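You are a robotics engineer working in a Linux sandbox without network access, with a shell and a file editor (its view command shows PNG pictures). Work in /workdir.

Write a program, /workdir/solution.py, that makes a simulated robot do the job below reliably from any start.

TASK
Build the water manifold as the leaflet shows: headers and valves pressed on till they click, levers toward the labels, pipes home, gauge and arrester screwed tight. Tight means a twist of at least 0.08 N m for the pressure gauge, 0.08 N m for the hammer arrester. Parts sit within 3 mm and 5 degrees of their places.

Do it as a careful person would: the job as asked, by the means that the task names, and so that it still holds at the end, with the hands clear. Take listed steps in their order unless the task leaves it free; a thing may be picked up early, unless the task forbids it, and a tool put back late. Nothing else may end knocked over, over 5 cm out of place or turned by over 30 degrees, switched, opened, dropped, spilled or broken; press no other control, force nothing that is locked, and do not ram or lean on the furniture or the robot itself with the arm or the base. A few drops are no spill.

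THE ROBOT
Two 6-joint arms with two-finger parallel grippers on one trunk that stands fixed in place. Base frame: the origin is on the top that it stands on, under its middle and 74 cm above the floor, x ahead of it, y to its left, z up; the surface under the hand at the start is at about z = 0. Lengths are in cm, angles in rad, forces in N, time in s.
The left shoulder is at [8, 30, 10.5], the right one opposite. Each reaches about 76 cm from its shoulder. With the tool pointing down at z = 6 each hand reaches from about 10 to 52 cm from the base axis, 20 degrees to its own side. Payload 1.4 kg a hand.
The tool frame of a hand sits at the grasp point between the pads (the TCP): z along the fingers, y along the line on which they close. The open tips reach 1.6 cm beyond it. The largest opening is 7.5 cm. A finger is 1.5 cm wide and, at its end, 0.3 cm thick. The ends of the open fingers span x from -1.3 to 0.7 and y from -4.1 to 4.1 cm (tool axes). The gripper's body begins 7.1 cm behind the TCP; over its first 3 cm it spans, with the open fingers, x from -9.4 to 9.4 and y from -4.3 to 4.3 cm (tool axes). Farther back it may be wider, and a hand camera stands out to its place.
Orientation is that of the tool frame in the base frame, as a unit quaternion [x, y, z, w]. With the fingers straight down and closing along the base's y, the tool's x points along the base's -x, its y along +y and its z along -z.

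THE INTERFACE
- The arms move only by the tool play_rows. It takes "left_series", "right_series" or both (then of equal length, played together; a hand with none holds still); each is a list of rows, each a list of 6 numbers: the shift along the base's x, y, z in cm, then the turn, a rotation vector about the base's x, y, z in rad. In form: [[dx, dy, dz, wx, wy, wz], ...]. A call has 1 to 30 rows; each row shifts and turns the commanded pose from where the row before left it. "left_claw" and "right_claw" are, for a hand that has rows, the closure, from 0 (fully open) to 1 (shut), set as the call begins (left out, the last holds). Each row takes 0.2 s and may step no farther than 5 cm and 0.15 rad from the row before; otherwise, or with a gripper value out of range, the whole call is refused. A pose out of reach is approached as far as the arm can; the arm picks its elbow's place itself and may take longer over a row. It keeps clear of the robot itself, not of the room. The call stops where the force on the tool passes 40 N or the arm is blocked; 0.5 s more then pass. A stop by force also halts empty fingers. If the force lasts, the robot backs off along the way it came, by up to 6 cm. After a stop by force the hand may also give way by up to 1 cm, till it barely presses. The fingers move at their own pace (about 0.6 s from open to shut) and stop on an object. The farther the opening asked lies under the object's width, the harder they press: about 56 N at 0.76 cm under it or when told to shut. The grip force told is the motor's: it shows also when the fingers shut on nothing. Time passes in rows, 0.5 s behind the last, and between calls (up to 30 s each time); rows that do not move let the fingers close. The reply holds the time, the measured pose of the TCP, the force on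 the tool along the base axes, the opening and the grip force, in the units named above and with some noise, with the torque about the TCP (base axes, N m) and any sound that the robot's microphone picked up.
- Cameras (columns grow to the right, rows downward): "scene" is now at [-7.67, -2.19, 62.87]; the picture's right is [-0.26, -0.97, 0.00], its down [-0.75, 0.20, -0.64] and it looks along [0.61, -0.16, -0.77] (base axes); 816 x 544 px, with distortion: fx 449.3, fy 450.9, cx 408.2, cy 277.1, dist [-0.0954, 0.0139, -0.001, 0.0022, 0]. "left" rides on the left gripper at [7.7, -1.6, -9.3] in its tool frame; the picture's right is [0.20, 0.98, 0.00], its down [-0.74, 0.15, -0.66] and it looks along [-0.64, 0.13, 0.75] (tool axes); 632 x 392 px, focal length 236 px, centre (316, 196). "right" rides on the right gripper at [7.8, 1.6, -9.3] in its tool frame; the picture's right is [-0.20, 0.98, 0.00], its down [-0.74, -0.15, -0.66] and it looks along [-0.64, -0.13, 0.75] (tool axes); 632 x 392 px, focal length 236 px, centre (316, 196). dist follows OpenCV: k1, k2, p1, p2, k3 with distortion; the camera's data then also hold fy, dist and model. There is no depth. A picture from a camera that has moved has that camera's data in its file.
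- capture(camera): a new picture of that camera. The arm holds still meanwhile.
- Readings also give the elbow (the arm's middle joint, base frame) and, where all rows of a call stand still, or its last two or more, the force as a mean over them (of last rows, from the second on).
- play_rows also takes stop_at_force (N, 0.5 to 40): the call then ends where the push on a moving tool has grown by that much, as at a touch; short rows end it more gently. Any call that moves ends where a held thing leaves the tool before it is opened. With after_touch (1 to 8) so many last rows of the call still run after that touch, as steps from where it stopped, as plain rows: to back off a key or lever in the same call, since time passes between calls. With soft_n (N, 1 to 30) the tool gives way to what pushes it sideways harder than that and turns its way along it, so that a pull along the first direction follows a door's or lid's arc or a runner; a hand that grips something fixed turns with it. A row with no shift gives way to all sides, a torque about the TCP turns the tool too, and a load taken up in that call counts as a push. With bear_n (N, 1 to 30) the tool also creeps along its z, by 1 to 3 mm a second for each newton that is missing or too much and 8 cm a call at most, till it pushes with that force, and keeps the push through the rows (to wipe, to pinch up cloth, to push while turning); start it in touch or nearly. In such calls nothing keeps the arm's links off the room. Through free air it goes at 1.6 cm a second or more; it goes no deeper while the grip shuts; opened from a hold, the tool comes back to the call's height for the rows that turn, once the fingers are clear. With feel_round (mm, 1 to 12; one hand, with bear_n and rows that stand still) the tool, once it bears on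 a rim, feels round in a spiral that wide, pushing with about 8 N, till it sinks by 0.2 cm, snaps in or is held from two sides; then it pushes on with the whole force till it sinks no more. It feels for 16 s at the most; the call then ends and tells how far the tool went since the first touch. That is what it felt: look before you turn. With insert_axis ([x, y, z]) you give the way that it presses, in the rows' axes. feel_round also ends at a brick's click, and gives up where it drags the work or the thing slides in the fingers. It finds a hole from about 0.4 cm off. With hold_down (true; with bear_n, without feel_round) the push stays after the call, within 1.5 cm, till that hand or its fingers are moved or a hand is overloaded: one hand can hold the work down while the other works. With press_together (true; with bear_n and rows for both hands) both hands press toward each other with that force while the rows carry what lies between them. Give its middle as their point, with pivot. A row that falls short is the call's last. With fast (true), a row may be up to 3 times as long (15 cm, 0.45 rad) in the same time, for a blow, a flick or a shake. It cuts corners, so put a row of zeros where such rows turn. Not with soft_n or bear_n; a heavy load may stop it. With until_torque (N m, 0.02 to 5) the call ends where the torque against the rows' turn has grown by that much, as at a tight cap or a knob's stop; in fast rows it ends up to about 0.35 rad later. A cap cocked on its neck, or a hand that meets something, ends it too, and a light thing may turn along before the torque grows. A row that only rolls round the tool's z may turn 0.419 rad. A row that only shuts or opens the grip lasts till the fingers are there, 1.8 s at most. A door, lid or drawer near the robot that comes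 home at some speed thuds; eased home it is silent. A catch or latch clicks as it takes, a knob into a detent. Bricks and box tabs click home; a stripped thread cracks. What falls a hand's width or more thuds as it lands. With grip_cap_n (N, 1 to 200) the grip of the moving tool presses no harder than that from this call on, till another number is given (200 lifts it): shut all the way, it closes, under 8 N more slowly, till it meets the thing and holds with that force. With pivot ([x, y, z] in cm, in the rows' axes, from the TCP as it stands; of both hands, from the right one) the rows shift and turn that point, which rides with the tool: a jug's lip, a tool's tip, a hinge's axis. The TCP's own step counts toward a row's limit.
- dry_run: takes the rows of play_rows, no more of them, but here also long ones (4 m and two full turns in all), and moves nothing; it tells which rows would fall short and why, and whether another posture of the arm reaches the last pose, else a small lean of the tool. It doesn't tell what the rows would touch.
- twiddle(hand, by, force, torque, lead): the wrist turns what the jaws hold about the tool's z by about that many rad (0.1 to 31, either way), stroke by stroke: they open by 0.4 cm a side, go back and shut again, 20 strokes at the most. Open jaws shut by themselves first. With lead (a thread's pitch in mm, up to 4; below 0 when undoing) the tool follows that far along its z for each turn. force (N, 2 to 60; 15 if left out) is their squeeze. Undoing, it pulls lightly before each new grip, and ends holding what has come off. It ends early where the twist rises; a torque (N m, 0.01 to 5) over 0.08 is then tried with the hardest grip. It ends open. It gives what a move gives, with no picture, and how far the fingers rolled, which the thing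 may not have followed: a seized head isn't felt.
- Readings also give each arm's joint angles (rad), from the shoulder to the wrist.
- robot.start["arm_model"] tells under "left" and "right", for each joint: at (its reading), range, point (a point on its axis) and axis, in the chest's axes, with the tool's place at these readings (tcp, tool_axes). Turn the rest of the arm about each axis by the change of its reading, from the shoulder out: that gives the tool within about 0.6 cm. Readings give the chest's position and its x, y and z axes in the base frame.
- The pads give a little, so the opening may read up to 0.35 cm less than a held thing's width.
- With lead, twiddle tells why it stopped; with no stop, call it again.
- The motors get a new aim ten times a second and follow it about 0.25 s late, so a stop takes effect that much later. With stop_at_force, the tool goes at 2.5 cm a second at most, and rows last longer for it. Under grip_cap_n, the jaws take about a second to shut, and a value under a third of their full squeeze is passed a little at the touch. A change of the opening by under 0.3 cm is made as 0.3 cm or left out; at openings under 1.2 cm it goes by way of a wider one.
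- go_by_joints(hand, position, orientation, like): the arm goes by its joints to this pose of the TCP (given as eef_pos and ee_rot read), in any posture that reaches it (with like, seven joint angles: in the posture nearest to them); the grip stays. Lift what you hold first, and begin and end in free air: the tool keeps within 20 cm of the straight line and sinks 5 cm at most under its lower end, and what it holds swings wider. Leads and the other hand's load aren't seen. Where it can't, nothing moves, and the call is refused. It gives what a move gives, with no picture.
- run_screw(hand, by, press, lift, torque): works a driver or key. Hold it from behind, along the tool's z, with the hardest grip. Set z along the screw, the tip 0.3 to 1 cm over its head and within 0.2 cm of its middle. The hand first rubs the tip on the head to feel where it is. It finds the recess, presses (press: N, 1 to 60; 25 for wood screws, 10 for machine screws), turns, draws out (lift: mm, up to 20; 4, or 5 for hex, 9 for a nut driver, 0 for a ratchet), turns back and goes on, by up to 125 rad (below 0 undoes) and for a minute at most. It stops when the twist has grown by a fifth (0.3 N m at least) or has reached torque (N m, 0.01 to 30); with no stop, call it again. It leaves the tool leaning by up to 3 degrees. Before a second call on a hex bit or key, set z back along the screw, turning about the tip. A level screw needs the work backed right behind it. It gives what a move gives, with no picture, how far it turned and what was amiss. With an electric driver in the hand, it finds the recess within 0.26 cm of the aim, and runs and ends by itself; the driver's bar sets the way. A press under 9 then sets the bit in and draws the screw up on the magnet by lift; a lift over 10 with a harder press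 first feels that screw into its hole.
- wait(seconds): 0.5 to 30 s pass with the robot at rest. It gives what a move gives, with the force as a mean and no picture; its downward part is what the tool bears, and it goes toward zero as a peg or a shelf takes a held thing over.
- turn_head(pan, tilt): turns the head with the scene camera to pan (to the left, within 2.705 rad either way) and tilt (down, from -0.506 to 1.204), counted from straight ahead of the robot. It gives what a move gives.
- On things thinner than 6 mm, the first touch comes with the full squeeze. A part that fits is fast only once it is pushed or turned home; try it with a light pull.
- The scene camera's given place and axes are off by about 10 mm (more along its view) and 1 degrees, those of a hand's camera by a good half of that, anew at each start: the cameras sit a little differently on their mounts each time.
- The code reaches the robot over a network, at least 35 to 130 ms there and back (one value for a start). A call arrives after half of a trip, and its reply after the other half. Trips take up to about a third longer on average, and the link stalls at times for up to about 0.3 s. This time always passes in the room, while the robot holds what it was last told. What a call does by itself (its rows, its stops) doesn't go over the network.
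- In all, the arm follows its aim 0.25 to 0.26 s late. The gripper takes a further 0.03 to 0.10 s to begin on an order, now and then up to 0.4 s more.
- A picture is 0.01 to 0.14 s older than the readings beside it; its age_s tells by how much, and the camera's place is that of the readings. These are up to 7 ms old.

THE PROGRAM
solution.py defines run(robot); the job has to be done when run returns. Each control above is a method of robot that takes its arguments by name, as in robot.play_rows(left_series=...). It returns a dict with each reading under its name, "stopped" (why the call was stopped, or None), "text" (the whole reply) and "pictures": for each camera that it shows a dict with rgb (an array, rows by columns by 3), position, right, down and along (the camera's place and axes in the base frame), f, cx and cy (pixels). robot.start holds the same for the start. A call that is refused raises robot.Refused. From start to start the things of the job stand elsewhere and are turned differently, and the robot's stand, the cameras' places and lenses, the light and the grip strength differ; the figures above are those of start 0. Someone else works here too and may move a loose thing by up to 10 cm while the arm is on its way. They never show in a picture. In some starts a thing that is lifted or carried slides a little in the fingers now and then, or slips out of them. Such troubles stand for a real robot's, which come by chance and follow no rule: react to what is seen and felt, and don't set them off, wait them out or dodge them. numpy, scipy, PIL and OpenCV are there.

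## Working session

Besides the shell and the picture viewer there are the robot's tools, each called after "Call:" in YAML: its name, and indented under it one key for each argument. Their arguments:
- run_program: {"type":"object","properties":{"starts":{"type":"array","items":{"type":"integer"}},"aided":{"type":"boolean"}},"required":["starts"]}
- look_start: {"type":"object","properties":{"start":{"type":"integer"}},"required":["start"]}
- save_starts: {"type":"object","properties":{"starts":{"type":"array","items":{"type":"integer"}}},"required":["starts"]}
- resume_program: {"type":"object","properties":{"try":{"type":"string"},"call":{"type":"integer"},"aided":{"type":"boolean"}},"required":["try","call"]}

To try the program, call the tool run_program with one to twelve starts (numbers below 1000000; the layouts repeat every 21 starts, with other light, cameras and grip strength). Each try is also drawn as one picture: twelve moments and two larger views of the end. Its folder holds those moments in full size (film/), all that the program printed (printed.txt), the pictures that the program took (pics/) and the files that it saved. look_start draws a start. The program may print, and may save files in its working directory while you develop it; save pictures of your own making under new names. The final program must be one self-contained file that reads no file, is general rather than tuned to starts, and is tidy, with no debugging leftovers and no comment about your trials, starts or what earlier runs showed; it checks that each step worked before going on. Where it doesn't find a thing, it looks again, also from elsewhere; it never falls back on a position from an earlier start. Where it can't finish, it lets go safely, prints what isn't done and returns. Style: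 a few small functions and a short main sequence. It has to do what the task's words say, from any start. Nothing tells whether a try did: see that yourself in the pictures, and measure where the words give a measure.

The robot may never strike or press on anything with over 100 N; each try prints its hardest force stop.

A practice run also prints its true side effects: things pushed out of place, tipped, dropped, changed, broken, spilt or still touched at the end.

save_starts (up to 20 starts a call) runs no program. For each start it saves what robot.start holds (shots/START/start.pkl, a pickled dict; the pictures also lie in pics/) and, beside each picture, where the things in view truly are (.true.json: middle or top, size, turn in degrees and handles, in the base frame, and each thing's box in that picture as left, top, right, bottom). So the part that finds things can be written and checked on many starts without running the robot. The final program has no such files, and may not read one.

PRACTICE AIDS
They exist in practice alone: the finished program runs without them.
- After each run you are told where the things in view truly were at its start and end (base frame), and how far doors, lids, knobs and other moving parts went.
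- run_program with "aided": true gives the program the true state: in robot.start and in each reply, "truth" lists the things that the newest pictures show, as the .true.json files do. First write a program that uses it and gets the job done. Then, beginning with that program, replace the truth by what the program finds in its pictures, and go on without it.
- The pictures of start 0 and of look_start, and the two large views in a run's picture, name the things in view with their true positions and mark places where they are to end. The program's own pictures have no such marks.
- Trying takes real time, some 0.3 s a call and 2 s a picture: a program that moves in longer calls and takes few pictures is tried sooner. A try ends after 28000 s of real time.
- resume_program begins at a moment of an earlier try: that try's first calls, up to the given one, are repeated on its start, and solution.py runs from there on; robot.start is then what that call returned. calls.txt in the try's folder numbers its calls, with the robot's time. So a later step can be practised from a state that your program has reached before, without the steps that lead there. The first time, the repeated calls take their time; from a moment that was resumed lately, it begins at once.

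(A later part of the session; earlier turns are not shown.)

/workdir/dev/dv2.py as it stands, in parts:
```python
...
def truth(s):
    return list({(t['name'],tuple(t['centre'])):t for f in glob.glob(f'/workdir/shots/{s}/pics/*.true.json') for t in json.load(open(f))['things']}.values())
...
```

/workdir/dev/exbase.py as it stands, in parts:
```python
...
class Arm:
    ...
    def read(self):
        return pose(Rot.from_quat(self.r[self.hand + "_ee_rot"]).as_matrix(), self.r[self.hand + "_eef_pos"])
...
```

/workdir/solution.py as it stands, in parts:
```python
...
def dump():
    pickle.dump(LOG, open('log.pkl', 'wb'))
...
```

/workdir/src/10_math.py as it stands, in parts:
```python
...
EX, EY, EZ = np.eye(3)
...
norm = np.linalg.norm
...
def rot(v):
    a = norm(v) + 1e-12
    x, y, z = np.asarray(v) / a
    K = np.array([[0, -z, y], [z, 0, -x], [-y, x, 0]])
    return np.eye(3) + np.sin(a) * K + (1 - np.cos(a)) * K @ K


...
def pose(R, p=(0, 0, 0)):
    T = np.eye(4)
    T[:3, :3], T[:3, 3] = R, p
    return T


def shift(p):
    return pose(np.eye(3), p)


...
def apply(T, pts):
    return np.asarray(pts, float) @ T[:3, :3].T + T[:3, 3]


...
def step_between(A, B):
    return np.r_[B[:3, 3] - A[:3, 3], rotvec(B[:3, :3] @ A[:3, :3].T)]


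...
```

```bash
cd /workdir; cat src/10_math.py src/20_body.py src/30_kit.py
```

```text
"""Builds the kitchen water manifold. Lengths are in cm and angles in rad; poses are 4 x 4 matrices."""
from dataclasses import dataclass
from functools import lru_cache
from itertools import product
from types import SimpleNamespace

import cv2
import numpy as np
from scipy.optimize import least_squares
from scipy.spatial import ConvexHull
from scipy.spatial.transform import Rotation

# ---------------------------------------------------------------- poses

EX, EY, EZ = np.eye(3)
HERE = np.eye(4)
DEG = np.pi / 180
norm = np.linalg.norm


def unit(v):
    v = np.asarray(v, float)
    return v / (norm(v) + 1e-12)


def rot(v):
    a = norm(v) + 1e-12
    x, y, z = np.asarray(v) / a
    K = np.array([[0, -z, y], [z, 0, -x], [-y, x, 0]])
    return np.eye(3) + np.sin(a) * K + (1 - np.cos(a)) * K @ K


def rotvec(R):
    return Rotation.from_matrix(R).as_rotvec()


def pose(R, p=(0, 0, 0)):
    T = np.eye(4)
    T[:3, :3], T[:3, 3] = R, p
    return T


def shift(p):
    return pose(np.eye(3), p)


def turn(v, about=(0, 0, 0)):
    R = rot(v)
    return pose(R, about - R @ about)


def inv(T):
    return pose(T[:3, :3].T, -T[:3, :3].T @ T[:3, 3])


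def apply(T, pts):
    return np.asarray(pts, float) @ T[:3, :3].T + T[:3, 3]


def frame(p, z, x):
    """The pose at p with this z axis, and its x axis as near to x as can be."""
    z = unit(z)
    x = unit(x - z * np.dot(x, z))
    return pose(np.column_stack([x, np.cross(z, x), z]), p)


def step_between(A, B):
    return np.r_[B[:3, 3] - A[:3, 3], rotvec(B[:3, :3] @ A[:3, :3].T)]


def angle(a, b):
    return np.arccos(np.clip(np.dot(unit(a), unit(b)), -1, 1))


# ---------------------------------------------------------------- shapes

# Each colour as (lightness, warmth, greenness); the last one stands for any background.
COLOURS = {"brass": (0, 1, 0.55), "copper": (0, 1, -0.48), "red": (0, 1, -1.4), "blue": (0, -0.5, -0.15),
           "wood": (0, 0.55, 0), "grey": (0, 0, 0), "white": (0.35, 0.15, 0), "dark": (-0.35, 0.1, 0),
           "cream": (0.3, 0.28, 0.14), "any": (0, 0.4, 0)}
BRASS, COPPER, RED, BLUE, WOOD, GREY, WHITE, DARK, CREAM, ANY = range(len(COLOURS))
SHADES = np.array(list(COLOURS.values()), np.float32)
ALONG_X, ALONG_Y = turn(90 * DEG * EY), turn(-90 * DEG * EX)


def lathe(outline, T=HERE, sides=24):
    """Corners of a round solid with this (radius, height) outline."""
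    a = (np.arange(sides) + 0.5) * 2 * np.pi / sides
    k = 2 / (1 + np.cos(np.pi / sides))
    return apply(T, np.vstack([np.c_[k * r * np.cos(a), k * r * np.sin(a), 0 * a + z] for r, z in outline]))


def rod(r, z0, z1, T=HERE, sides=24):
    return lathe([(r, z0), (r, z1)], T, sides)


def box(x, y, z, bevel=0.0):
    lo, hi = np.array([x, y, z], float).T
    signs = np.array(list(product((-1, 1), repeat=3)))
    cuts = bevel * (1 - np.eye(3)) if bevel else [0.0]
    return np.vstack([(lo + hi) / 2 + signs * ((hi - lo) / 2 - cut) for cut in cuts])


class Body:
    """A rigid thing made of convex solids, each given as (colour, corners)."""

    def __init__(self, solids):
        self.solids = solids
        self.colour = np.array([c for c, _ in solids])
        self.verts = np.vstack([p for _, p in solids])
        planes, edges, first, v0, f0 = [], [], [], 0, 0
        for k, (_, pts) in enumerate(solids):
            hull = ConvexHull(pts)
            eq, face = np.unique(hull.equations.round(5), axis=0, return_inverse=True)
            face = face.ravel()
            i, j = np.nonzero(face[:, None] < face[hull.neighbors])
            edges.append(np.c_[hull.simplices[i, (j + 1) % 3] + v0, hull.simplices[i, (j + 2) % 3] + v0,
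                               face[i] + f0, face[hull.neighbors[i, j]] + f0, 0 * i + k])
            planes.append(eq)
            first.append(f0)
            v0, f0 = v0 + len(pts), f0 + len(eq)
        self.planes, self.edges = np.vstack(planes).astype(np.float32), np.vstack(edges)
        self.first = np.array(first)
        self.lo, self.hi = self.verts.min(0), self.verts.max(0)
        self.mid = (self.lo + self.hi) / 2

    def cast(self, eye, rays):
        """For each ray, how far along it the body begins (inf if it misses) and with which solid."""
        far, solid = np.full(len(rays), np.inf), np.zeros(len(rays), int)
        a, b = (self.lo - eye) / (rays + 1e-12), (self.hi - eye) / (rays + 1e-12)
        near = np.maximum(np.minimum(a, b).max(1), 0) <= np.maximum(a, b).min(1)
        if near.any():
            slope = np.float32(rays[near]) @ self.planes[:, :3].T + np.float32(1e-12)
            t = -np.float32(self.planes[:, :3] @ eye + self.planes[:, 3]) / slope
            enter = np.maximum.reduceat(np.where(slope < 0, t, 0), self.first, axis=1)
            leave = np.minimum.reduceat(np.where(slope > 0, t, np.inf), self.first, axis=1)
            enter[enter >= leave] = np.inf
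            far[near], solid[near] = enter.min(1), enter.argmin(1)
        return far, solid

    def gap(self, pts, within=3.0):
        """About how far points lie outside the body; beyond 'within', its bounding box stands for it."""
        gap = norm(np.maximum(np.maximum(self.lo - pts, pts - self.hi), 0), axis=1)
        near = gap < within
        if near.any():
            d = np.float32(pts[near]) @ self.planes[:, :3].T + self.planes[:, 3]
            gap[near] = np.maximum.reduceat(d, self.first, axis=1).min(1)
        return gap

    def rim(self, eye, spacing):
        """Points on the solids' outlines as seen from eye, with their edges."""
        facing = self.planes[:, :3] @ eye + self.planes[:, 3] > 0
        edges = self.edges[facing[self.edges[:, 2]] != facing[self.edges[:, 3]]]
        a, b = self.verts[edges[:, 0]], self.verts[edges[:, 1]]
        span = norm(np.cross(a - eye, b - eye), axis=1) / norm(a - eye, axis=1) / norm(b - eye, axis=1) + 1e-9
        ends = np.cumsum(span)
        at = np.arange(spacing / 2, span.sum() - 1e-6, spacing)
        k = np.searchsorted(ends, at)
        return b[k] + (a - b)[k] * ((ends[k] - at) / span[k])[:, None], edges[k]


# ---------------------------------------------------------------- the kit
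# A part's frame has its origin under the part and is turned as the part sits on the plate: x away from the
# labels, y toward the inlets. The plate's frame has its origin in the middle of its top.

PITCH = 5.5
BOARD_TOP, PLATE_TOP = 0.9, 1.3
COLD_ROW, HOT_ROW, FIRST_OUTLET = -3.5, 6.5, 8.8


def stud_at(outlets):
    return -PITCH * (outlets - 1) - 6.3


def header_body(band, outlets):
    axis, stud = shift(1.6 * EZ) @ ALONG_Y, stud_at(outlets)
    solids = [(COPPER, rod(1.4, stud + 4.6, 2.8, axis)), (band, rod(1.4, stud + 3.0, stud + 4.6, axis)),
              (COPPER, rod(1.4, stud + 1.4, stud + 3.0, axis)), (COPPER, rod(1.1, 5.6, 7.6, axis)),
              (BRASS, box((-1.6, 1.6), (2.8, 5.6), (0, 3.2), 0.2)),
              (BRASS, box((-1.6, 1.6), (stud - 1.4, stud + 1.4), (0, 3.2), 0.2)),
              (BRASS, rod(0.47, 3.2, 4.35, shift(stud * EY), 16))]
    for k in range(outlets):
        at = shift(-PITCH * k * EY)
        solids += [(COPPER, lathe([(0.78, 3.35), (0.78, 5.5), (0.68, 5.6)], at, 16)), (COPPER, rod(1, 2, 3.35, at, 16))]
    return Body(solids)


def valve_body(lever):
    return Body([(WHITE, rod(1.15, 0, 0.3)), (WHITE, rod(1.15, 6.5, 6.8)),
                 (BRASS, rod(1.16, 0.3, 2.4)), (BRASS, rod(1.16, 4.4, 6.5)),
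                 (BRASS, lathe([(1.0, 2.4), (1.1, 3.4), (1.0, 4.4)], sides=16)),
                 (BRASS, rod(0.5, -1.8, -0.9, shift(3.4 * EZ) @ ALONG_X, 12)),
                 (lever, box((-2.22, -1.8), (-0.7, 0.7), (2.7, 6.4), 0.12))])


def plate_body():
    def label(colour, x, y, height, width):
        return colour, box((x - height / 2, x + height / 2), (y - width / 2, y + width / 2), (-0.01, 0.005))

    solids = [(GREY, box((-10, 10), (-18, 18), (BOARD_TOP - PLATE_TOP, 0)))]
    for row, outlets, colour in ((COLD_ROW, 4, BLUE), (HOT_ROW, 2, RED)):
        stud = FIRST_OUTLET + stud_at(outlets)
        solids += [label(CREAM, row - 3.8, FIRST_OUTLET - PITCH * k, 1.85, 4.65) for k in range(outlets)]
        solids += [label(colour, row - 3.8, stud, 2.0, 5.0)]
        prong = [(1.45, 0), (1.95, 0), (1.45, 2.13), (1.7, 2.72), (1.95, 2.72)]
        for y, side in product((FIRST_OUTLET + 2.2, stud + 2.0), (-1, 1)):
            solids.append((WHITE, np.array([(row + side * x, y + b, z) for x, z in prong for b in (-0.58, 0.58)])))
    return Body(solids)


@dataclass(eq=False)
class Kind:
    """A sort of part: its shape, the colour to look for, and the ways in which it may rest."""
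    name: str
    family: str
    body: Body
    key: int
    rests: tuple
    round: bool = False


UPRIGHT, ON_END = HERE, turn(np.pi * EX)
HEADER_RESTS = (UPRIGHT, ALONG_X, inv(ALONG_X))
VALVE_RESTS = (turn(-13 * DEG * EY) @ ALONG_Y, turn(-167 * DEG * EY) @ ALONG_Y, UPRIGHT, ON_END)
NUT = (BRASS, rod(1.03, 0, 1.3))
PLATE = Kind("mounting plate", "plate", plate_body(), BLUE, (UPRIGHT,))
COLD = Kind("cold water header", "header", header_body(BLUE, 4), BLUE, HEADER_RESTS)
HOT = Kind("hot water header", "header", header_body(RED, 2), RED, HEADER_RESTS)
GAUGE = Kind("pressure gauge", "gauge", Body([
    (WHITE, rod(2.29, 4.5, 4.6, sides=36)), (DARK, rod(2.5, 2.4, 4.55, sides=36)), NUT,
    (BRASS, rod(0.52, 1.3, 2.4, sides=12))]), GREY, (UPRIGHT, ON_END, ALONG_X), True)
ARRESTER = Kind("hammer arrester", "arrester", Body([
    (COPPER, lathe([(0.8, 1.3), (1.24, 2.0), (1.24, 8.45), (0.37, 9.4)])), NUT]), COPPER, (ALONG_X, UPRIGHT), True)
BLUE_VALVE, RED_VALVE = (Kind(name + " lever valve", "valve", valve_body(colour), BRASS, VALVE_RESTS)
                         for name, colour in (("blue", BLUE), ("red", RED)))
BLUE_PIPE, RED_PIPE, WHITE_PIPE = (
    Kind(name + " plastic pipe", "pipe", Body([(colour, rod(0.8, 0, 9))]), min(colour, GREY), (UPRIGHT, ALONG_X), True)
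    for name, colour in (("blue", BLUE), ("red", RED), ("white", WHITE)))
```

```bash
cd /workdir; cat src/40_view.py src/45_find.py; cat dev/dv2.py dev/kin.py
```

```text
# ---------------------------------------------------------------- pictures
# A scene is a list of (body, pose).

class View:
    """An undistorted picture; T is the pose of its camera."""

    def __init__(self, pic):
        self.focal = np.array([pic["f"], pic.get("fy", pic["f"])])
        self.centre = np.array([pic["cx"] - 0.5, pic["cy"] - 0.5])
        rgb = np.ascontiguousarray(pic["rgb"])
        if "dist" in pic:
            K = np.vstack([np.c_[np.diag(self.focal), self.centre], EZ])
            rgb = cv2.undistort(rgb, K, np.asarray(pic["dist"], float))
        self.rgb, self.size = np.float32(rgb), np.array(rgb.shape[1::-1])
        axes = np.column_stack([pic["right"], pic["down"], pic["along"]])
        self.T = pose(Rotation.from_matrix(axes).as_matrix(), pic["position"])

    def project(self, pts, T=HERE):
        c = apply(inv(self.T) @ T, pts)
        return c[..., :2] / np.maximum(c[..., 2:], 0.5) * self.focal + self.centre

    def rays(self, uv):
        return np.c_[(uv - self.centre) / self.focal, np.ones(len(uv))] @ self.T[:3, :3].T

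    def on_level(self, uv, z):
        d = self.rays(uv)
        return self.T[:3, 3] + d * ((z - self.T[2, 3]) / np.minimum(d[:, 2], -1e-3))[:, None]

    def grid(self, step):
        return np.mgrid[step // 2:self.size[0]:step, step // 2:self.size[1]:step].reshape(2, -1).T

    def inside(self, uv, border=4):
        return ((uv > border) & (uv < self.size - 1 - border)).all(-1)

    def sample(self, image, uv):
        uv = np.clip(uv + 0.5, 0, self.size - 1).astype(int)
        return image[uv[..., 1], uv[..., 0]]

    def cast(self, scene, uv):
        """What these pixels should show: depth, number of the solid (0 on: of the first body) and colour."""
        rays, count = self.rays(uv), 0
        far, solid, colour = np.full(len(uv), np.inf), np.full(len(uv), -1), np.full(len(uv), ANY)
        for body, T in scene:
            d, k = body.cast(apply(inv(T), self.T[:3, 3]), rays @ T[:3, :3])
            hit = d < far
            far[hit], solid[hit], colour[hit] = d[hit], count + k[hit], body.colour[k[hit]]
            count += len(body.solids)
        return far, solid, colour

    def balance(self, scene):
        """Works out shades that don't depend on the light, taking the wood and the plate as the standard."""
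        mix = np.float32([[1 / 6] * 3, [1, 0, -1], [-2.34, 4, -1.66]])
        shade = cv2.transform(np.log(cv2.GaussianBlur(self.rgb, (0, 0), 0.6) + 10), mix)
        uv = self.grid(20)
        colour = self.cast(scene, uv)[2]
        known = (colour == WOOD) | (colour == GREY)
        shade -= np.median((self.sample(shade, uv) - SHADES[colour])[known if known.sum() > 20 else ...], 0)
        self.shade = np.clip(shade, np.float32([-9, -0.5, -1.4]), np.float32([9, 1, 0.56]))
        self.glint = np.clip((self.rgb.min(2) - 170) / 50, 0, 1)
        hues = np.vstack([SHADES[:GREY, 1:], [(0.15, 0)]]).astype(np.float32)
        self.hue = np.argmin([(self.shade[..., 1] - a) ** 2 + (self.shade[..., 2] - b) ** 2 for a, b in hues], 0)
        return self

    def outline(self, body, T, others, spacing=4.0):
        """The visible points of a body's outline, with their normals and the colours on either side."""
        pts, edges = body.rim(apply(inv(T), self.T[:3, 3]), spacing / self.focal[0])
        uv, depth = self.project(pts, T), apply(inv(self.T) @ T, pts)[:, 2]
        ok = self.inside(uv) & (depth > 2)
        pts, edges, uv, depth = pts[ok], edges[ok], uv[ok], depth[ok]
        along = self.project(pts + 0.01 * (body.verts[edges[:, 1]] - body.verts[edges[:, 0]]), T) - uv
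        out = self.project(pts + 0.01 * (body.planes[edges[:, 2], :3] + body.planes[edges[:, 3], :3]), T) - uv
        n = along[:, ::-1] * (1, -1)
        n *= (np.sign((n * out).sum(1)) / (norm(n, axis=1) + 1e-12))[:, None]
        far, solid, colour = (a.reshape(2, -1) for a in self.cast([(body, T), *others], np.r_[uv - 1.2 * n, uv + 1.2 * n]))
        ok = (solid[0] == edges[:, 4]) & (far[1] > depth - 0.3) & (colour[0] != colour[1])
        return SimpleNamespace(pts=pts[ok], uv=uv[ok], n=n[ok], inner=colour[0][ok], outer=colour[1][ok])

    def edges_near(self, line, reach):
        """How far along its normal the real edge lies from each outline point, and how clear it is."""
        s, rows = np.arange(-reach - 3, reach + 3.01, 0.5), np.arange(len(line.uv))
        xy = np.float32(line.uv[:, None] + s[:, None] * line.n[:, None])
        aside = np.float32(line.n[:, None, ::-1] * (1, -1))

        def profile(image):
            return sum(cv2.remap(image, xy + k * aside, None, cv2.INTER_LINEAR, borderMode=cv2.BORDER_REPLICATE)
                       for k in (-1, 0, 1)) / 3

        def fall(f, w):
            c, n = np.cumsum(f, 1) - f / 2, f.shape[1]
            return (2 * c[:, 6:n - 6] - c[:, 6 - w:n - 6 - w] - c[:, 6 + w:n - 6 + w]) / w

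        shade, shiny = profile(self.shade), (line.inner <= COPPER) & ~np.isin(line.outer, (WHITE, CREAM))
        shade += (SHADES[line.inner][:, None] - shade) * (profile(self.glint) * shiny[:, None])[..., None]
        contrast = SHADES[line.inner] - SHADES[line.outer]
        clear = (fall(shade, 5) * (contrast / norm(contrast, axis=1)[:, None])[:, None]).sum(2)
        s = s[6:-6]
        k = np.argmax(clear * np.exp(-0.5 * (s / reach) ** 2), 1)
        rgb = profile(self.rgb)
        sharp = (fall(rgb, 3) * fall(rgb, 6)[rows, k][:, None]).sum(2)
        j = np.clip(np.argmax(np.where(abs(np.arange(len(s)) - k[:, None]) <= 2, sharp, -1e9), 1), 1, len(s) - 2)
        a, b, c = sharp[rows, j - 1], sharp[rows, j], sharp[rows, j + 1]
        return s[j] + 0.5 * np.clip(0.5 * (a - c) / np.minimum(a - 2 * b + c, -1e-6), -1, 1), clear[rows, k]


def fit(view, body, T, others, spread, reaches=(7, 4, 3, 2, 2), pivot=None, start=None):
    """Moves a body from T until its outline lies on the picture's edges. spread tells how far it may be from
    T (shifts and turns about pivot, in the view's frame). Returns the pose, the share of the outline that
    matches, and the number of outline points."""
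    pivot = apply(T, body.mid) if pivot is None else pivot
    guess, T = T, T if start is None else start
    for reach in reaches:
        line = view.outline(body, T, others)
        if len(line.uv) < 8:
            return SimpleNamespace(T=T, match=0.0, count=0, info=np.zeros((6, 6)))
        offset, clear = view.edges_near(line, reach)
        pts = apply(T, line.pts)
        c = apply(inv(view.T), pts)
        slope = np.c_[line.n, -(line.n * c[:, :2]).sum(1) / c[:, 2]] * view.focal[0] / c[:, 2:] @ view.T[:3, :3].T
        moved = T @ inv(guess)
        J = np.c_[slope, np.cross(pts - apply(moved, pivot), slope)]
        gone = np.r_[apply(moved, pivot) - pivot, rotvec(moved[:3, :3])]
        prior, x = np.diag((reach / np.asarray(spread)) ** 2), np.zeros(6)
        for width in (0.8, 0.6, 0.4, 0.3, 0.3):
            w = (clear > 0.1) / (1 + ((offset - J @ x) / (reach * width)) ** 2)
            info = J.T @ (w[:, None] * J)
            x = np.linalg.solve(info + prior, J.T @ (w * offset) - prior @ gone)
        T = shift(x[:3]) @ turn(x[3:], apply(moved, pivot)) @ T
    match = np.mean((abs(offset - J @ x) < 1.0) & (clear > 0.1))
    return SimpleNamespace(T=T, match=match, count=len(pts), info=info / reach ** 2)


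def swings(view, body, T, others, reach, count):
    """The poses, swung about the camera by up to reach pixels, at which a body's outline matches best."""
    line = view.outline(body, T, others, 5.0)
    if len(line.uv) < 8:
        return [T]
    shade, shifts = cv2.GaussianBlur(view.shade, (0, 0), 1.3), np.mgrid[-reach:reach + 1:2, -reach:reach + 1:2]
    shifts = shifts.reshape(2, -1).T
    contrast = SHADES[line.inner] - SHADES[line.outer]
    inner, outer = (view.sample(shade, line.uv + side * line.n + shifts[:, None]) for side in (-2.5, 2.5))
    score = np.clip(((inner - outer) * contrast / norm(contrast, axis=1)[:, None]).sum(2), -0.2, 0.4).mean(1)
    found, middle = [], line.uv.mean(0)
    for _ in range(count):
        best = shifts[score.argmax()]
        a, b = (unit(ray) for ray in view.rays(np.array([middle, middle + best])))
        found.append(turn(np.cross(a, b), view.T[:3, 3]) @ T)
        score[abs(shifts - best).max(1) < 7] = -9
    return found


def track(view, body, T, others, spread, reach=20, pivot=None):
    """Like fit, for a body that may be well away from where it is expected in the picture."""
    starts = [T] + swings(view, body, T, others, reach, 3)
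    fits = [fit(view, body, T, others, spread, pivot=pivot, start=start) for start in starts]
    return max(fits, key=lambda f: f.match * min(f.count, 40))


# ---------------------------------------------------------------- finding parts

@dataclass(eq=False)
class Part:
    kind: Kind
    T: np.ndarray
    match: float = 1.0

    @property
    def place(self):
        return apply(self.T, self.kind.body.mid)


@lru_cache(None)
def core_points(kind):
    """Points along the middle of each solid, with their hues."""
    pts, hues = [], []
    for colour, corners in kind.body.solids:
        lo, hi = corners.min(0), corners.max(0)
        half = np.maximum((hi - lo) / 2 - max(0.5, (hi - lo).min() / 2), 0)
        axes = [np.linspace(-h, h, 1 + min(int(1.5 * h), 4)) if h > 0.7 else [0] for h in half]
        pts += [(lo + hi) / 2 + p for p in product(*axes)]
        hues += [min(colour, GREY)] * (len(pts) - len(hues))
    return np.array(pts), np.array(hues)


@lru_cache(None)
def stencil(kind, rest):
    """For a way of resting: the pose about an anchor of the key colour, the anchor's height, and marks
    (point, hue, weight) that tell where a hue should show and, by weights below zero, where it shouldn't."""
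    pts, hues = core_points(kind)
    T = shift(-apply(kind.rests[rest], pts[hues == kind.key].mean(0))) @ kind.rests[rest]
    verts = apply(T, kind.body.verts)
    weights = 1 / np.sqrt(np.bincount(hues)[hues])
    a = np.arange(0, 2 * np.pi, np.pi / 6)
    ways = np.c_[np.cos(a), np.sin(a), 0 * a]
    level = verts[np.argmax(verts @ ways.T, 0)] * (1, 1, 0) + 0.9 * ways
    main = np.bincount(hues).argmax()
    marks = np.r_[apply(T, pts), level], np.r_[hues, [main] * 12], np.r_[weights / weights.sum(), [-0.06] * 12]
    return T, -verts[:, 2].min(), marks


def guesses(view, kind, seeds, ground, count):
    """Rough poses of a kind whose marks agree with the picture, anchored at the seed pixels; the best first."""
    maps = np.stack([cv2.GaussianBlur(np.float32(view.hue == hue), (0, 0), 1.2) for hue in range(GREY + 1)], -1)
    found = []
    for rest, R in enumerate(kind.rests):
        T, height, (marks, hues, weights) = stencil(kind, rest)
        spots = view.on_level(seeds, BOARD_TOP + height)
        spots = view.on_level(seeds, ground(spots) + height)
        spots = spots[np.unique((spots / 0.5).round(), axis=0, return_index=True)[1]]
        steps = 1 if kind.round and abs(R[2, 2]) > 0.9 else max(24, int(3 * norm(kind.body.hi - kind.body.lo)))
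        turns = [turn(EZ * 2 * np.pi * k / steps) for k in range(steps)]
        score = np.zeros((steps, len(spots)))
        for k, Z in enumerate(turns):
            uv = np.clip(view.project(spots[:, None] + apply(Z, marks)) + 0.5, 0, view.size - 1).astype(int)
            score[k] = maps[uv[..., 1], uv[..., 0], hues] @ weights
        for _ in range(count if len(spots) else 0):
            k, i = np.unravel_index(score.argmax(), score.shape)
            if score[k, i] < 0.25:
                break
            found.append((score[k, i], shift(spots[i]) @ turns[k] @ T))
            alike = abs((np.arange(steps) - k + steps // 2) % steps - steps // 2) <= steps // 6
            score[np.ix_(alike, norm(spots - spots[i], axis=1) < 2.2)] = 0
    return sorted(found, key=lambda f: -f[0])


def colour_match(view, kind, T, others):
    """The share of the pixels within a part's outline that have the right hue, colour by colour."""
    uv = view.project(kind.body.verts, T)
    lo, hi = np.maximum(uv.min(0), 0), np.minimum(uv.max(0), view.size - 1)
    step = max(1.0, np.sqrt(np.prod(np.maximum(hi - lo, 0)) / 900))
    uv = np.mgrid[lo[0]:hi[0]:step, lo[1]:hi[1]:step].reshape(2, -1).T
    _, solid, colour = view.cast([(kind.body, T), *others], uv)
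    own = (solid >= 0) & (solid < len(kind.body.solids))
    hue, want = view.sample(view.hue, uv[own]), np.minimum(colour[own], GREY)
    right = (hue == want) | ((want <= COPPER) & (view.sample(view.glint, uv[own]) > 0.5))
    weights = 1 / np.sqrt(np.bincount(want)[want]) if own.any() else np.zeros(0)
    return (right * weights).sum() / (weights.sum() + 1e-9)


def overlap(a, b):
    """Whether two parts would take up the same room."""
    return any((p.kind.body.gap(apply(inv(p.T) @ q.T, core_points(q.kind)[0]), 1.0) < 0.05).any()
               for p, q in ((a, b), (b, a)))


def find(view, kinds, others, ground, region, count=8):
    """The parts of these kinds that a picture shows within region (a test for points), the clearest first."""
    uv, rough, parts = view.grid(2), [], []
    uv = uv[region(view.on_level(uv, 3.0))]
    for key in {kind.key for kind in kinds}:
        seeds = uv[view.sample(cv2.erode(np.uint8(view.hue == key), np.ones((2, 2))), uv) > 0]
        seeds = seeds[np.unique((view.on_level(seeds, 3.0) / 0.4).round(), axis=0, return_index=True)[1]]
        seeds = seeds[np.isin(view.cast(others, seeds)[2], (WOOD, ANY) + (GREY,) * (key != GREY))]
        rough += [Part(kind, T, score) for kind in kinds if kind.key == key and len(seeds)
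                  for score, T in guesses(view, kind, seeds, ground, count)]
    for guess in sorted(rough, key=lambda p: -p.match):
        if any(score > guess.match + 0.15 and part.match > 0.5 and overlap(part, guess) for score, part in parts):
            continue
        f = fit(view, guess.kind.body, guess.T, others, (1.5, 1.5, 0.6, 0.2, 0.2, 0.4))
        if f.match > 0.4 and f.count > 15:
            parts.append((guess.match, Part(guess.kind, f.T, f.match * colour_match(view, guess.kind, f.T, others))))
    kept = []
    for _, part in sorted(parts, key=lambda p: -p[1].match):
        if part.match > 0.3 and not any(overlap(part, other) for other in kept):
            kept.append(part)
    return kept


import os
os.environ['OPENBLAS_NUM_THREADS']='1'
import sys,glob,json,pickle,time
from PIL import Image
for _f in sorted(glob.glob('/workdir/src/*.py')): exec(compile(open(_f).read(),_f,'exec'))
np.set_printoptions(precision=3, suppress=True, linewidth=170)
def rundir(n,s='*'): return sorted(glob.glob(f'/workdir/runs/{n:03d}_start{s}'))[0]
def save(n,a): Image.fromarray(np.uint8(a)).save(f'/workdir/v/{n}.png')
def truth(s):
    return list({(t['name'],tuple(t['centre'])):t for f in glob.glob(f'/workdir/shots/{s}/pics/*.true.json') for t in json.load(open(f))['things']}.values())
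def draw(v, items, zoom=600, pad=15, flip=True, whole=False):
    Ss = [v.outline(b, T, o, 1.5) for b, T, o in items]; uv = np.vstack([S.uv for S in Ss]+[np.zeros((0,2))])
    if whole or not len(uv): lo,hi=np.zeros(2,int),v.size
    else: lo = np.maximum(uv.min(0) - pad, 0).astype(int); hi = np.minimum(uv.max(0) + pad, v.size).astype(int)
    if zoom > 20: zoom = zoom / (hi - lo).max()
    im = cv2.resize(np.uint8(v.rgb[lo[1]:hi[1], lo[0]:hi[0]]), None, fx=zoom, fy=zoom, interpolation=cv2.INTER_CUBIC)
    for p in (uv - lo + .5) * zoom - .5: cv2.circle(im, (int(round(p[0])), int(round(p[1]))), 0 if zoom<2.5 else 1, (0, 255, 0), -1)
    return np.ascontiguousarray(im[::-1, ::-1]) if flip and v.size[0]<700 else im
def tile(ims, name, cols=3):
    h = max(i.shape[0] for i in ims); w = max(i.shape[1] for i in ims)
    W = np.zeros((h * ((len(ims) + cols - 1) // cols), w * cols, 3), np.uint8)
    for k, i in enumerate(ims): W[k // cols * h:k // cols * h + i.shape[0], k % cols * w:k % cols * w + i.shape[1]] = i
    save(name, W)
def ortho(v,x0,x1,y0,y1,z,s=20):
    X,Y=np.meshgrid(np.arange(x1,x0,-1/s),np.arange(y1,y0,-1/s),indexing='ij')
    uv=v.project(np.stack([X,Y,X*0+z],-1)).astype(np.float32)
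    return np.uint8(np.clip(cv2.remap(v.rgb,uv[...,0],uv[...,1],cv2.INTER_CUBIC),0,255))
import numpy as np
from scipy.spatial.transform import Rotation as Rot

SIDE = {"left": -1.0, "right": 1.0}
Q_LOW = np.array([-2.583, -1.536, 0.035, -1.536, 0.035, -2.059])
Q_HIGH = np.array([3.019, 2.059, 3.054, 1.536, 3.107, 2.059])
UPPER, FORE, FORE_BEND = 26.4, float(np.hypot(24.5, 6.0)), float(np.arctan2(6.0, 24.5))
DOWN = np.diag([-1.0, 1.0, -1.0])
EX, EY, EZ = np.eye(3)


def unit(v):
    v = np.asarray(v, float)
    return v / (np.linalg.norm(v) + 1e-12)


def rot(v):
    v = np.asarray(v, float)
    a = np.linalg.norm(v)
    if a < 1e-12:
        return np.eye(3)
    x, y, z = v / a
    K = np.array([[0, -z, y], [z, 0, -x], [-y, x, 0]])
    return np.eye(3) + np.sin(a) * K + (1 - np.cos(a)) * K @ K


def rotvec(R):
    return Rot.from_matrix(R).as_rotvec()


def pose(R=np.eye(3), p=(0, 0, 0)):
    T = np.eye(4)
    T[:3, :3], T[:3, 3] = R, p
    return T


def inv(T):
    return pose(T[:3, :3].T, -T[:3, :3].T @ T[:3, 3])


def apply(T, pts):
    return np.asarray(pts, float) @ T[:3, :3].T + T[:3, 3]


def fk_links(hand, q):
    s = SIDE[hand]
    R1 = rot(EZ * s * q[0])
    shoulder = np.array([6.0, -30 * s, 10.5]) + R1 @ (2 * EX)
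    elbow = shoulder + R1 @ rot(EY * q[1]) @ (UPPER * EZ)
    j4 = elbow + R1 @ rot(EY * (q[1] + q[2] - FORE_BEND)) @ (FORE * EZ)
    R4 = R1 @ rot(EY * (q[1] + q[2] + q[3] - np.pi))
    wrist = j4 - 7.4 * R4[:, 2]
    R = R4 @ rot(-EX * s * (q[4] - np.pi / 2)) @ rot(-EZ * s * q[5]) @ DOWN
    return pose(R, wrist + R @ (4.4, 0, 16.63)), (shoulder, elbow, j4, wrist)


def fk(hand, q):
    return fk_links(hand, q)[0]


def ik(hand, T):
    s = SIDE[hand]
    w = apply(T, (-4.4, 0, -16.63)) - (6.0, -30 * s, 10.5)
    yaw = np.arctan2(w[1], w[0])
    M = rot(-EZ * yaw) @ T[:3, :3] @ DOWN
    pitch, side, roll = np.arctan2(M[0, 2], M[2, 2]), -np.arcsin(np.clip(M[1, 2], -1, 1)), np.arctan2(M[1, 0], M[1, 1])
    u, v = np.hypot(w[0], w[1]) - 2 + 7.4 * np.sin(pitch), w[2] + 7.4 * np.cos(pitch)
    c = (u * u + v * v - UPPER ** 2 - FORE ** 2) / (2 * UPPER * FORE)
    if abs(c) >= 1:
        return None
    bend = np.arccos(c)
    q2 = np.arctan2(u, v) - np.arctan2(FORE * np.sin(bend), UPPER + FORE * c)
    q3 = bend + FORE_BEND
    return np.array([s * yaw, q2, q3, pitch + np.pi - q2 - q3, np.pi / 2 - s * side, -s * roll])


def margin(q):
    if q is None:
        return -9.0
    return min((q - Q_LOW).min(), (Q_HIGH - q).min(), q[2] - FORE_BEND - 0.15)


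def tool(p, z=(0, 0, -1), x=(-1, 0, 0)):
    z = unit(z)
    x = unit(np.asarray(x, float) - z * np.dot(x, z))
    return pose(np.column_stack([x, np.cross(z, x), z]), p)
```

View /workdir/v/a.png

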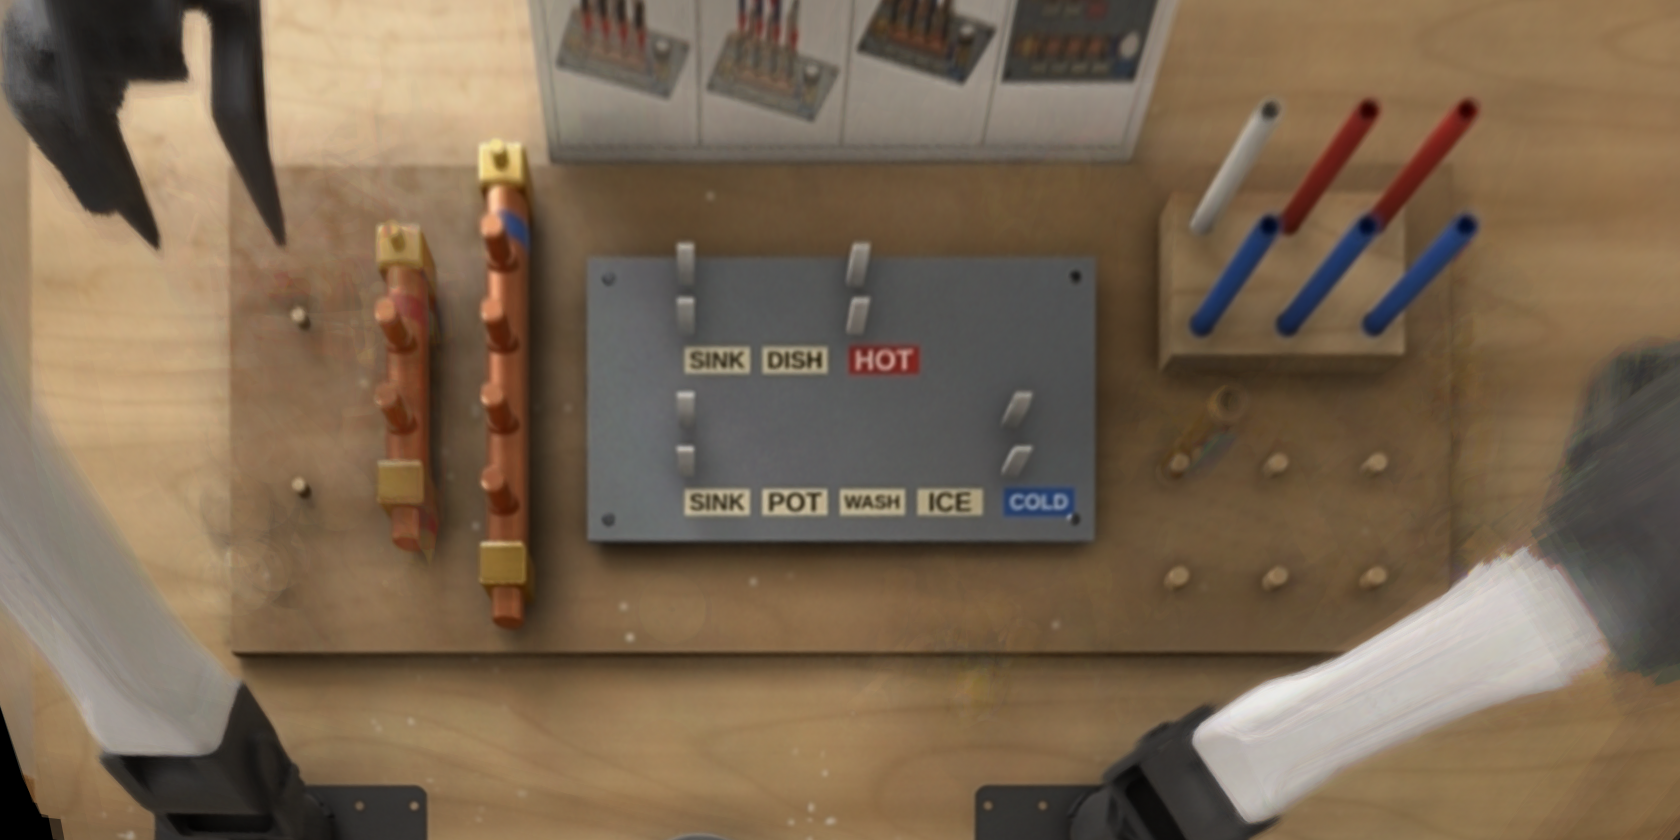

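```bash
cd /workdir; cat dev/s1.py; cat dev/exbase.py; python3 -c "
exec(open('dev/dv2.py').read())
for t in truth(0): print(t)
" | cut -c1-330
```

```text
exec(open('/workdir/dev/dv2.py').read())
TABLE=Body([(WOOD,box((0,58),(-68,48),(-3,0)))]); P0=shift((36.3,-10,PLATE_TOP)); O=[];Z=[]
for s in range(40):
    r=pickle.load(open(f'shots/{s}/start.pkl','rb')); t0=time.time(); v=View(r['pictures']['scene']).balance([(TABLE,HERE)])
    ps=find(v,[PLATE],[],lambda p:BOARD_TOP+0*p[:,0],lambda p:(p[:,0]>10)&(p[:,0]<56)&(abs(p[:,1])<60),3)
    if not ps: print(s,'none'); continue
    f=fit(v,PLATE.body,ps[0].T,[],(2,2,2,.03,.03,.1)); e=step_between(P0,f.T)
    v.T=P0@inv(f.T)@v.T; O.append(ortho(v,5,65,-70,50,BOARD_TOP,14))
    t=[t for t in truth(s) if t['name']==COLD.name][0]; T=pose(rot(EZ*np.radians(t['yaw']+90)),np.array(t['centre']))@shift(-COLD.body.mid)
    h=fit(v,COLD.body,T,[],(.01,.01,.5,.001,.001,.001)); Z.append(step_between(T,h.T)[2])
    if s<8: print(s,round(ps[0].match,2),round(f.match,2),e[:3],e[3:]/DEG,round(time.time()-t0,2),h.match,Z[-1])
print(np.median(Z)); save('a',np.median(O,0))
import pickle, time
LOG = []; VERBOSE = False
class Arm:
    def __init__(self, robot, hand):
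        self.robot, self.hand = robot, hand
        self.r = robot.start
        self.cmd = self.read()
    def read(self):
        return pose(Rot.from_quat(self.r[self.hand + "_ee_rot"]).as_matrix(), self.r[self.hand + "_eef_pos"])
    def q(self):
        return np.delete(self.r[self.hand + "_joint angles"], 2)
    def play(self, rows, claw=None, **kw):
        if claw is not None: kw[self.hand + "_claw"] = claw
        self.r = self.robot.play_rows(**{self.hand + "_series": [list(map(float, r)) for r in rows]}, **kw)
        for r in rows:
            self.cmd = pose(rot(r[3:]) @ self.cmd[:3, :3], self.cmd[:3, 3] + r[:3])
        log('play', self.r, hand=self.hand, cmd=self.cmd.copy())
        return self.r
    def go(self, T, claw=None, step=3.0, turn=0.12, rest=0, **kw):
        d = T[:3, 3] - self.cmd[:3, 3]; w = rotvec(T[:3, :3] @ self.cmd[:3, :3].T)
        n = int(max(1, np.ceil(np.linalg.norm(d) / step), np.ceil(np.linalg.norm(w) / turn)))
        rows = [np.r_[d, w] / n] * n + [np.zeros(6)] * rest
        for i in range(0, len(rows), 30):
            self.play(rows[i:i + 30], claw, **kw)
            if self.r['stopped']: print('STOP', self.r['stopped']); break
        M = self.read()
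        if VERBOSE: print(self.hand, 'cmd', T[:3, 3].round(2), 'err', (M[:3, 3] - T[:3, 3]).round(2), np.degrees(rotvec(M[:3, :3] @ T[:3, :3].T)).round(1), 'F', self.r[self.hand + '_force'], 't', self.r['time'], list(self.r.get('pictures', {})))
def log(tag, r, **kw):
    d = {k: v for k, v in r.items() if k != 'pictures'}
    d['pictures'] = {k: dict(v) for k, v in r.get('pictures', {}).items()}
    d.update(kw); d['tag'] = tag
    LOG.append(d)
def cap(robot, cam, tag=''):
    r = robot.capture(camera=cam); log('cap ' + tag, r); return r
def dump():
    pickle.dump(LOG, open('log.pkl', 'wb'))
def tilted(hand, p, tilt, yaw=0.0, head=None):
    d = unit([p[0] - 6, p[1] + 30 * SIDE[hand], 0]) if head is None else np.array([np.cos(np.radians(head)), np.sin(np.radians(head)), 0])
    a = np.radians(tilt)
    T = tool(p, d * np.sin(a) - EZ * np.cos(a), -d * np.cos(a) - EZ * np.sin(a))
    return T @ pose(rot(EZ * np.radians(yaw)))
def delta(A, B):
    return np.r_[B[:3, 3] - A[:3, 3], rotvec(B[:3, :3] @ A[:3, :3].T)]
def playq(A, qs, claw=None, **kw):
    rows = []; T = A.cmd
    for q in qs:
        T2 = fk(A.hand, q); rows.append(delta(T, T2)); T = T2
    for i in range(0, len(rows), 30):
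        A.play(rows[i:i + 30], claw, **kw)
def goq(A, q, claw=None, step=0.07):
    q0 = ik(A.hand, A.cmd)
    n = int(np.ceil(np.abs(q - q0).max() / step)) + 1
    playq(A, [q0 + (q - q0) * k / n for k in range(1, n + 1)], claw)
{'name': 'blue plastic pipe', 'centre': [40.8, -35.0, 5.4], 'size': [1.6, 1.6, 9.0], 'yaw': -90.0, 'tilt': 0, 'foot_top_z': [0.9, 9.9]}
{'name': 'blue plastic pipe', 'centre': [40.8, -41.0, 5.4], 'size': [1.6, 1.6, 9.0], 'yaw': -90.0, 'tilt': 0, 'foot_top_z': [0.9, 9.9]}
{'name': 'blue plastic pipe', 'centre': [40.8, -47.0, 5.4], 'size': [1.6, 1.6, 9.0], 'yaw': -90.0, 'tilt': 0, 'foot_top_z': [0.9, 9.9]}
{'name': 'white plastic pipe', 'centre': [47.8, -35.0, 5.4], 'size': [1.6, 1.6, 9.0], 'yaw': -90.0, 'tilt': 0, 'foot_top_z': [0.9, 9.9]}
{'name': 'red plastic pipe', 'centre': [47.8, -41.0, 5.4], 'size': [1.6, 1.6, 9.0], 'yaw': -90.0, 'tilt': 0, 'foot_top_z': [0.9, 9.9]}
{'name': 'red plastic pipe', 'centre': [47.8, -47.0, 5.4], 'size': [1.6, 1.6, 9.0], 'yaw': -90.0, 'tilt': 0, 'foot_top_z': [0.9, 9.9]}
{'name': 'cold water header', 'centre': [36.1, 13.5, 3.7], 'size': [31.8, 3.2, 5.6], 'yaw': 0.0, 'tilt': 0, 'foot_top_z': [0.9, 6.5], 'box': [47, 0, 163, 203]}
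{'name': 'pressure gauge', 'centre': [22.3, 29.5, 3.2], 'size': [5.0, 5.0, 4.6], 'yaw': -96.0, 'tilt': 0, 'foot_top_z': [0.9, 5.5]}
{'name': 'blue lever valve', 'centre': [21.6, -54.6, 1.7], 'size': [2.4, 3.4, 6.8], 'yaw': -124.0, 'tilt': 81, 'foot_top_z': [-0.1, 3.6]}
{'name': 'blue lever valve', 'centre': [16.9, -18.8, 1.6], 'size': [2.4, 3.4, 6.8], 'yaw': -99.0, 'tilt': 99, 'foot_top_z': [-0.5, 3.7]}
{'name': 'blue lever valve', 'centre': [14.7, -55.0, 1.1], 'size': [2.4, 3.4, 6.8], 'yaw': 141.0, 'tilt': 90, 'foot_top_z': [-0.5, 2.6]}
{'name': 'blue lever valve', 'centre': [31.3, -34.0, 4.3], 'size': [2.4, 3.4, 6.8], 'yaw': -90.0, 'tilt': 0, 'foot_top_z': [0.9, 7.7]}
{'name': 'hot water header', 'centre': [36.1, 20.5, 3.7], 'size': [20.8, 3.2, 5.6], 'yaw': 0.0, 'tilt': 0, 'foot_top_z': [0.9, 6.5], 'box': [174, 0, 237, 178]}
{'name': 'hammer arrester', 'centre': [40.2, 27.1, 2.2], 'size': [2.5, 2.5, 9.4], 'yaw': -16.0, 'tilt': 90, 'foot_top_z': [0.6, 3.7], 'box': [233, 81, 339, 159]}
{'name': 'red lever valve', 'centre': [40.3, -55.6, 1.7], 'size': [2.4, 3.4, 6.8], 'yaw': -135.0, 'tilt': 79, 'foot_top_z': [-0.5, 3.9]}
{'name': 'red lever valve', 'centre': [34.4, -41.4, 2.0], 'size': [2.4, 3.4, 6.8], 'yaw': -19.0, 'tilt': 90, 'foot_top_z': [0.4, 3.5]}
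```

```bash
cd /workdir; cat > src/15_kin.py <<'EOF'
# ---------------------------------------------------------------- kinematics

SIDE = {"left": -1.0, "right": 1.0}
Q_LOW = np.array([-2.583, -1.536, 0.035, -1.536, 0.035, -2.059])
Q_HIGH = np.array([3.019, 2.059, 3.054, 1.536, 3.107, 2.059])
UPPER, FORE, FORE_BEND = 26.4, np.hypot(24.5, 6.0), np.arctan2(6.0, 24.5)
WRIST, DOWN = np.array([-4.4, 0, -16.63]), np.diag([-1.0, 1.0, -1.0])


def links(hand, q):
    """The tool's pose, and the places of shoulder, elbow, fourth joint and wrist."""
    s = SIDE[hand]
    R1 = rot(EZ * s * q[0])
    shoulder = np.array([6.0, -30 * s, 10.5]) + 2 * R1[:, 0]
    elbow = shoulder + UPPER * R1 @ (np.sin(q[1]), 0, np.cos(q[1]))
    fourth = elbow + FORE * R1 @ (np.sin(q[1] + q[2] - FORE_BEND), 0, np.cos(q[1] + q[2] - FORE_BEND))
    R4 = R1 @ rot(EY * (q[1] + q[2] + q[3] - np.pi))
    wrist = fourth - 7.4 * R4[:, 2]
    R = R4 @ rot(-EX * s * (q[4] - np.pi / 2)) @ rot(-EZ * s * q[5]) @ DOWN
    return pose(R, wrist - R @ WRIST), (shoulder, elbow, fourth, wrist)


def forward(hand, q):
    return links(hand, q)[0]


def inverse(hand, T):
    """The joint angles for a tool pose; they are nan where it is out of reach."""
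    s = SIDE[hand]
    w = apply(T, WRIST) - (6.0, -30 * s, 10.5)
    yaw = np.arctan2(w[1], w[0])
    M = rot(-EZ * yaw) @ T[:3, :3] @ DOWN
    pitch, side = np.arctan2(M[0, 2], M[2, 2]), -np.arcsin(np.clip(M[1, 2], -1, 1))
    u, v = np.hypot(w[0], w[1]) - 2 + 7.4 * np.sin(pitch), w[2] + 7.4 * np.cos(pitch)
    c = (u * u + v * v - UPPER ** 2 - FORE ** 2) / (2 * UPPER * FORE)
    bend = np.arccos(c) if abs(c) < 1 else np.nan
    q2, q3 = np.arctan2(u, v) - np.arctan2(FORE * np.sin(bend), UPPER + FORE * c), bend + FORE_BEND
    return np.array([s * yaw, q2, q3, pitch + np.pi - q2 - q3, np.pi / 2 - s * side, -s * np.arctan2(M[1, 0], M[1, 1])])


def jacobian(hand, q):
    T = forward(hand, q)
    return np.column_stack([step_between(T, forward(hand, q + 1e-4 * e)) / 1e-4 for e in np.eye(6)])


def leeway(q):
    """How far a posture is from the joints' limits and from a stretched elbow."""
    return np.nan_to_num(np.r_[q - Q_LOW, Q_HIGH - q, q[2] - FORE_BEND - 0.15].min(), nan=-9)


EOF
cat > dev/whoami.py <<'EOF'
def whoami(robot):
    import pickle
    for s in range(40):
        r = pickle.load(open(f'/workdir/shots/{s}/start.pkl', 'rb'))
        if np.allclose(r['pictures']['scene']['position'], robot.start['pictures']['scene']['position'], atol=.011) and abs(r['pictures']['scene']['f']-robot.start['pictures']['scene']['f'])<.1: return s
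EOF
python3 - <<'EOF'
exec(open('/workdir/dev/dv2.py').read())
K={s:[round(float(pickle.load(open(f'/workdir/shots/{s}/start.pkl','rb'))['pictures']['scene']['f']),1)] for s in range(40)}
print(len(set(k[0] for k in K.values())))
open('/workdir/dev/whoami.py','w').write('def whoami(robot):\n    F = %r\n    f = round(float(robot.start["pictures"]["scene"]["f"]), 1)\n    return F.index(f) if f in F else None\n\n\n' % [K[s][0] for s in range(40)])
EOF
cat > dev/ex4.py <<'EOF'
import pickle
LOG=[]
class A0:
    def __init__(s, robot, hand):
        s.robot, s.hand, s.r = robot, hand, robot.start; s.cmd = s.read()
    def read(s): return pose(Rotation.from_quat(s.r[s.hand+'_ee_rot']).as_matrix(), s.r[s.hand+'_eef_pos'])
    def q(s): return inverse(s.hand, s.read())
    def log(s, tag):
        LOG.append(dict(tag=tag, T=s.read(), cmd=s.cmd.copy(), F=np.r_[s.r[s.hand+'_force'], s.r[s.hand+'_torque']], t=s.r['time'], text=s.r['text'], stopped=s.r['stopped'])); pickle.dump(LOG, open('log.pkl','wb'))
    def poses(s, Ts, tag='', claw=None, **kw):
        rows=[]
        for T in Ts: rows.append([float(x) for x in step_between(s.cmd, T)]); s.cmd=T
        if claw is not None: kw[s.hand+'_claw']=claw
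        for i in range(0,len(rows),30): s.r = s.robot.play_rows(**{s.hand+'_series': rows[i:i+30]}, **kw)
        s.log(tag)
    def line(s, T, tag='', step=2.5, **kw):
        d=step_between(s.cmd,T); n=int(max(1,np.ceil(norm(d[:3])/step),np.ceil(norm(d[3:])/.12))); C=s.cmd
        s.poses([pose(rot(d[3:]*k/n)@C[:3,:3], C[:3,3]+d[:3]*k/n) for k in range(1,n+1)], tag, **kw)
    def dither(s, tag='dither'):
        q=inverse(s.hand,s.cmd); amp=np.array([.008,.02,-.021,.024,.018,.014])
        s.poses([forward(s.hand,q+amp*a*(-1)**k) for k,a in enumerate(np.linspace(1.7,.8,7)) for _ in (0,1)]+[s.cmd], tag)
def run(robot):
    w=whoami(robot); print('start',w)
    A=A0(robot,'left'); P=pose(DOWN,(22.5,0,4.5))
    A.line(shift((0,0,8))@A.cmd,claw=1.0); A.line(shift((0,0,12))@P); A.line(P); A.dither()
    if w==0:
        for k in range(16):
            A.line(shift((0,0,-.7))@A.cmd,'press')
            if A.r['stopped'] or A.r['left_force'][2]>30: break
        A.line(P,'back'); A.dither()
    if w==1:
        for n in (8,25):
            A.poses([A.cmd]*10,'bear%d'%n,bear_n=n); A.poses([A.cmd]*10,'bear%d again'%n,bear_n=n); A.poses([A.cmd]*2,'still')
            A.line(shift((0,0,3))@A.cmd,'up'); A.dither(); A.cmd=A.read(); A.line(P); A.dither()
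    if w==3:
        for n in (4,15):
            A.line(shift((0,0,-10))@A.cmd,'stop%d'%n,step=.5,stop_at_force=n); A.cmd=A.read(); A.poses([A.cmd]*2,'still')
            print(robot.dry_run(left_series=[[0,0,3,0,0,0]])['text'])
            A.line(shift((0,0,3))@A.cmd,'up'); A.dither(); A.cmd=A.read(); A.line(P); A.dither()
    if w==4:
        for d in ((0,0,4),(0,0,4.3),(3,5,8),(3,5,8)):
            T=shift(d)@P; A.r=robot.go_by_joints(hand='left',position=list(T[:3,3]),orientation=list(Rotation.from_matrix(T[:3,:3]).as_quat())); A.cmd=T; A.log('joints'); A.dither()
        A.line(P); A.dither()
        A.poses([A.cmd]*10,'feel',bear_n=20,feel_round=4,hold_down=False); A.poses([A.cmd]*2,'still')
        A.line(shift((0,0,3))@A.cmd,'up'); A.dither(); A.cmd=A.read(); A.line(P); A.dither()
        A.poses([A.cmd]*20,'hold',bear_n=20,hold_down=True); A.poses([A.cmd]*2,'still'); A.line(shift((0,0,3))@A.cmd,'up'); A.dither()
EOF
cat src/10_math.py src/15_kin.py dev/whoami.py dev/ex4.py > solution.py; python3 -c "
exec(open('/workdir/dev/dv2.py').read())
for s in (0,1,3,4): print(s,[(t['name'][:8],t['centre'][:2]) for t in truth(s) if abs(t['centre'][1])<12 and t['centre'][0]<30])"
```

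```text
39
0 []
1 []
3 []
4 []
```

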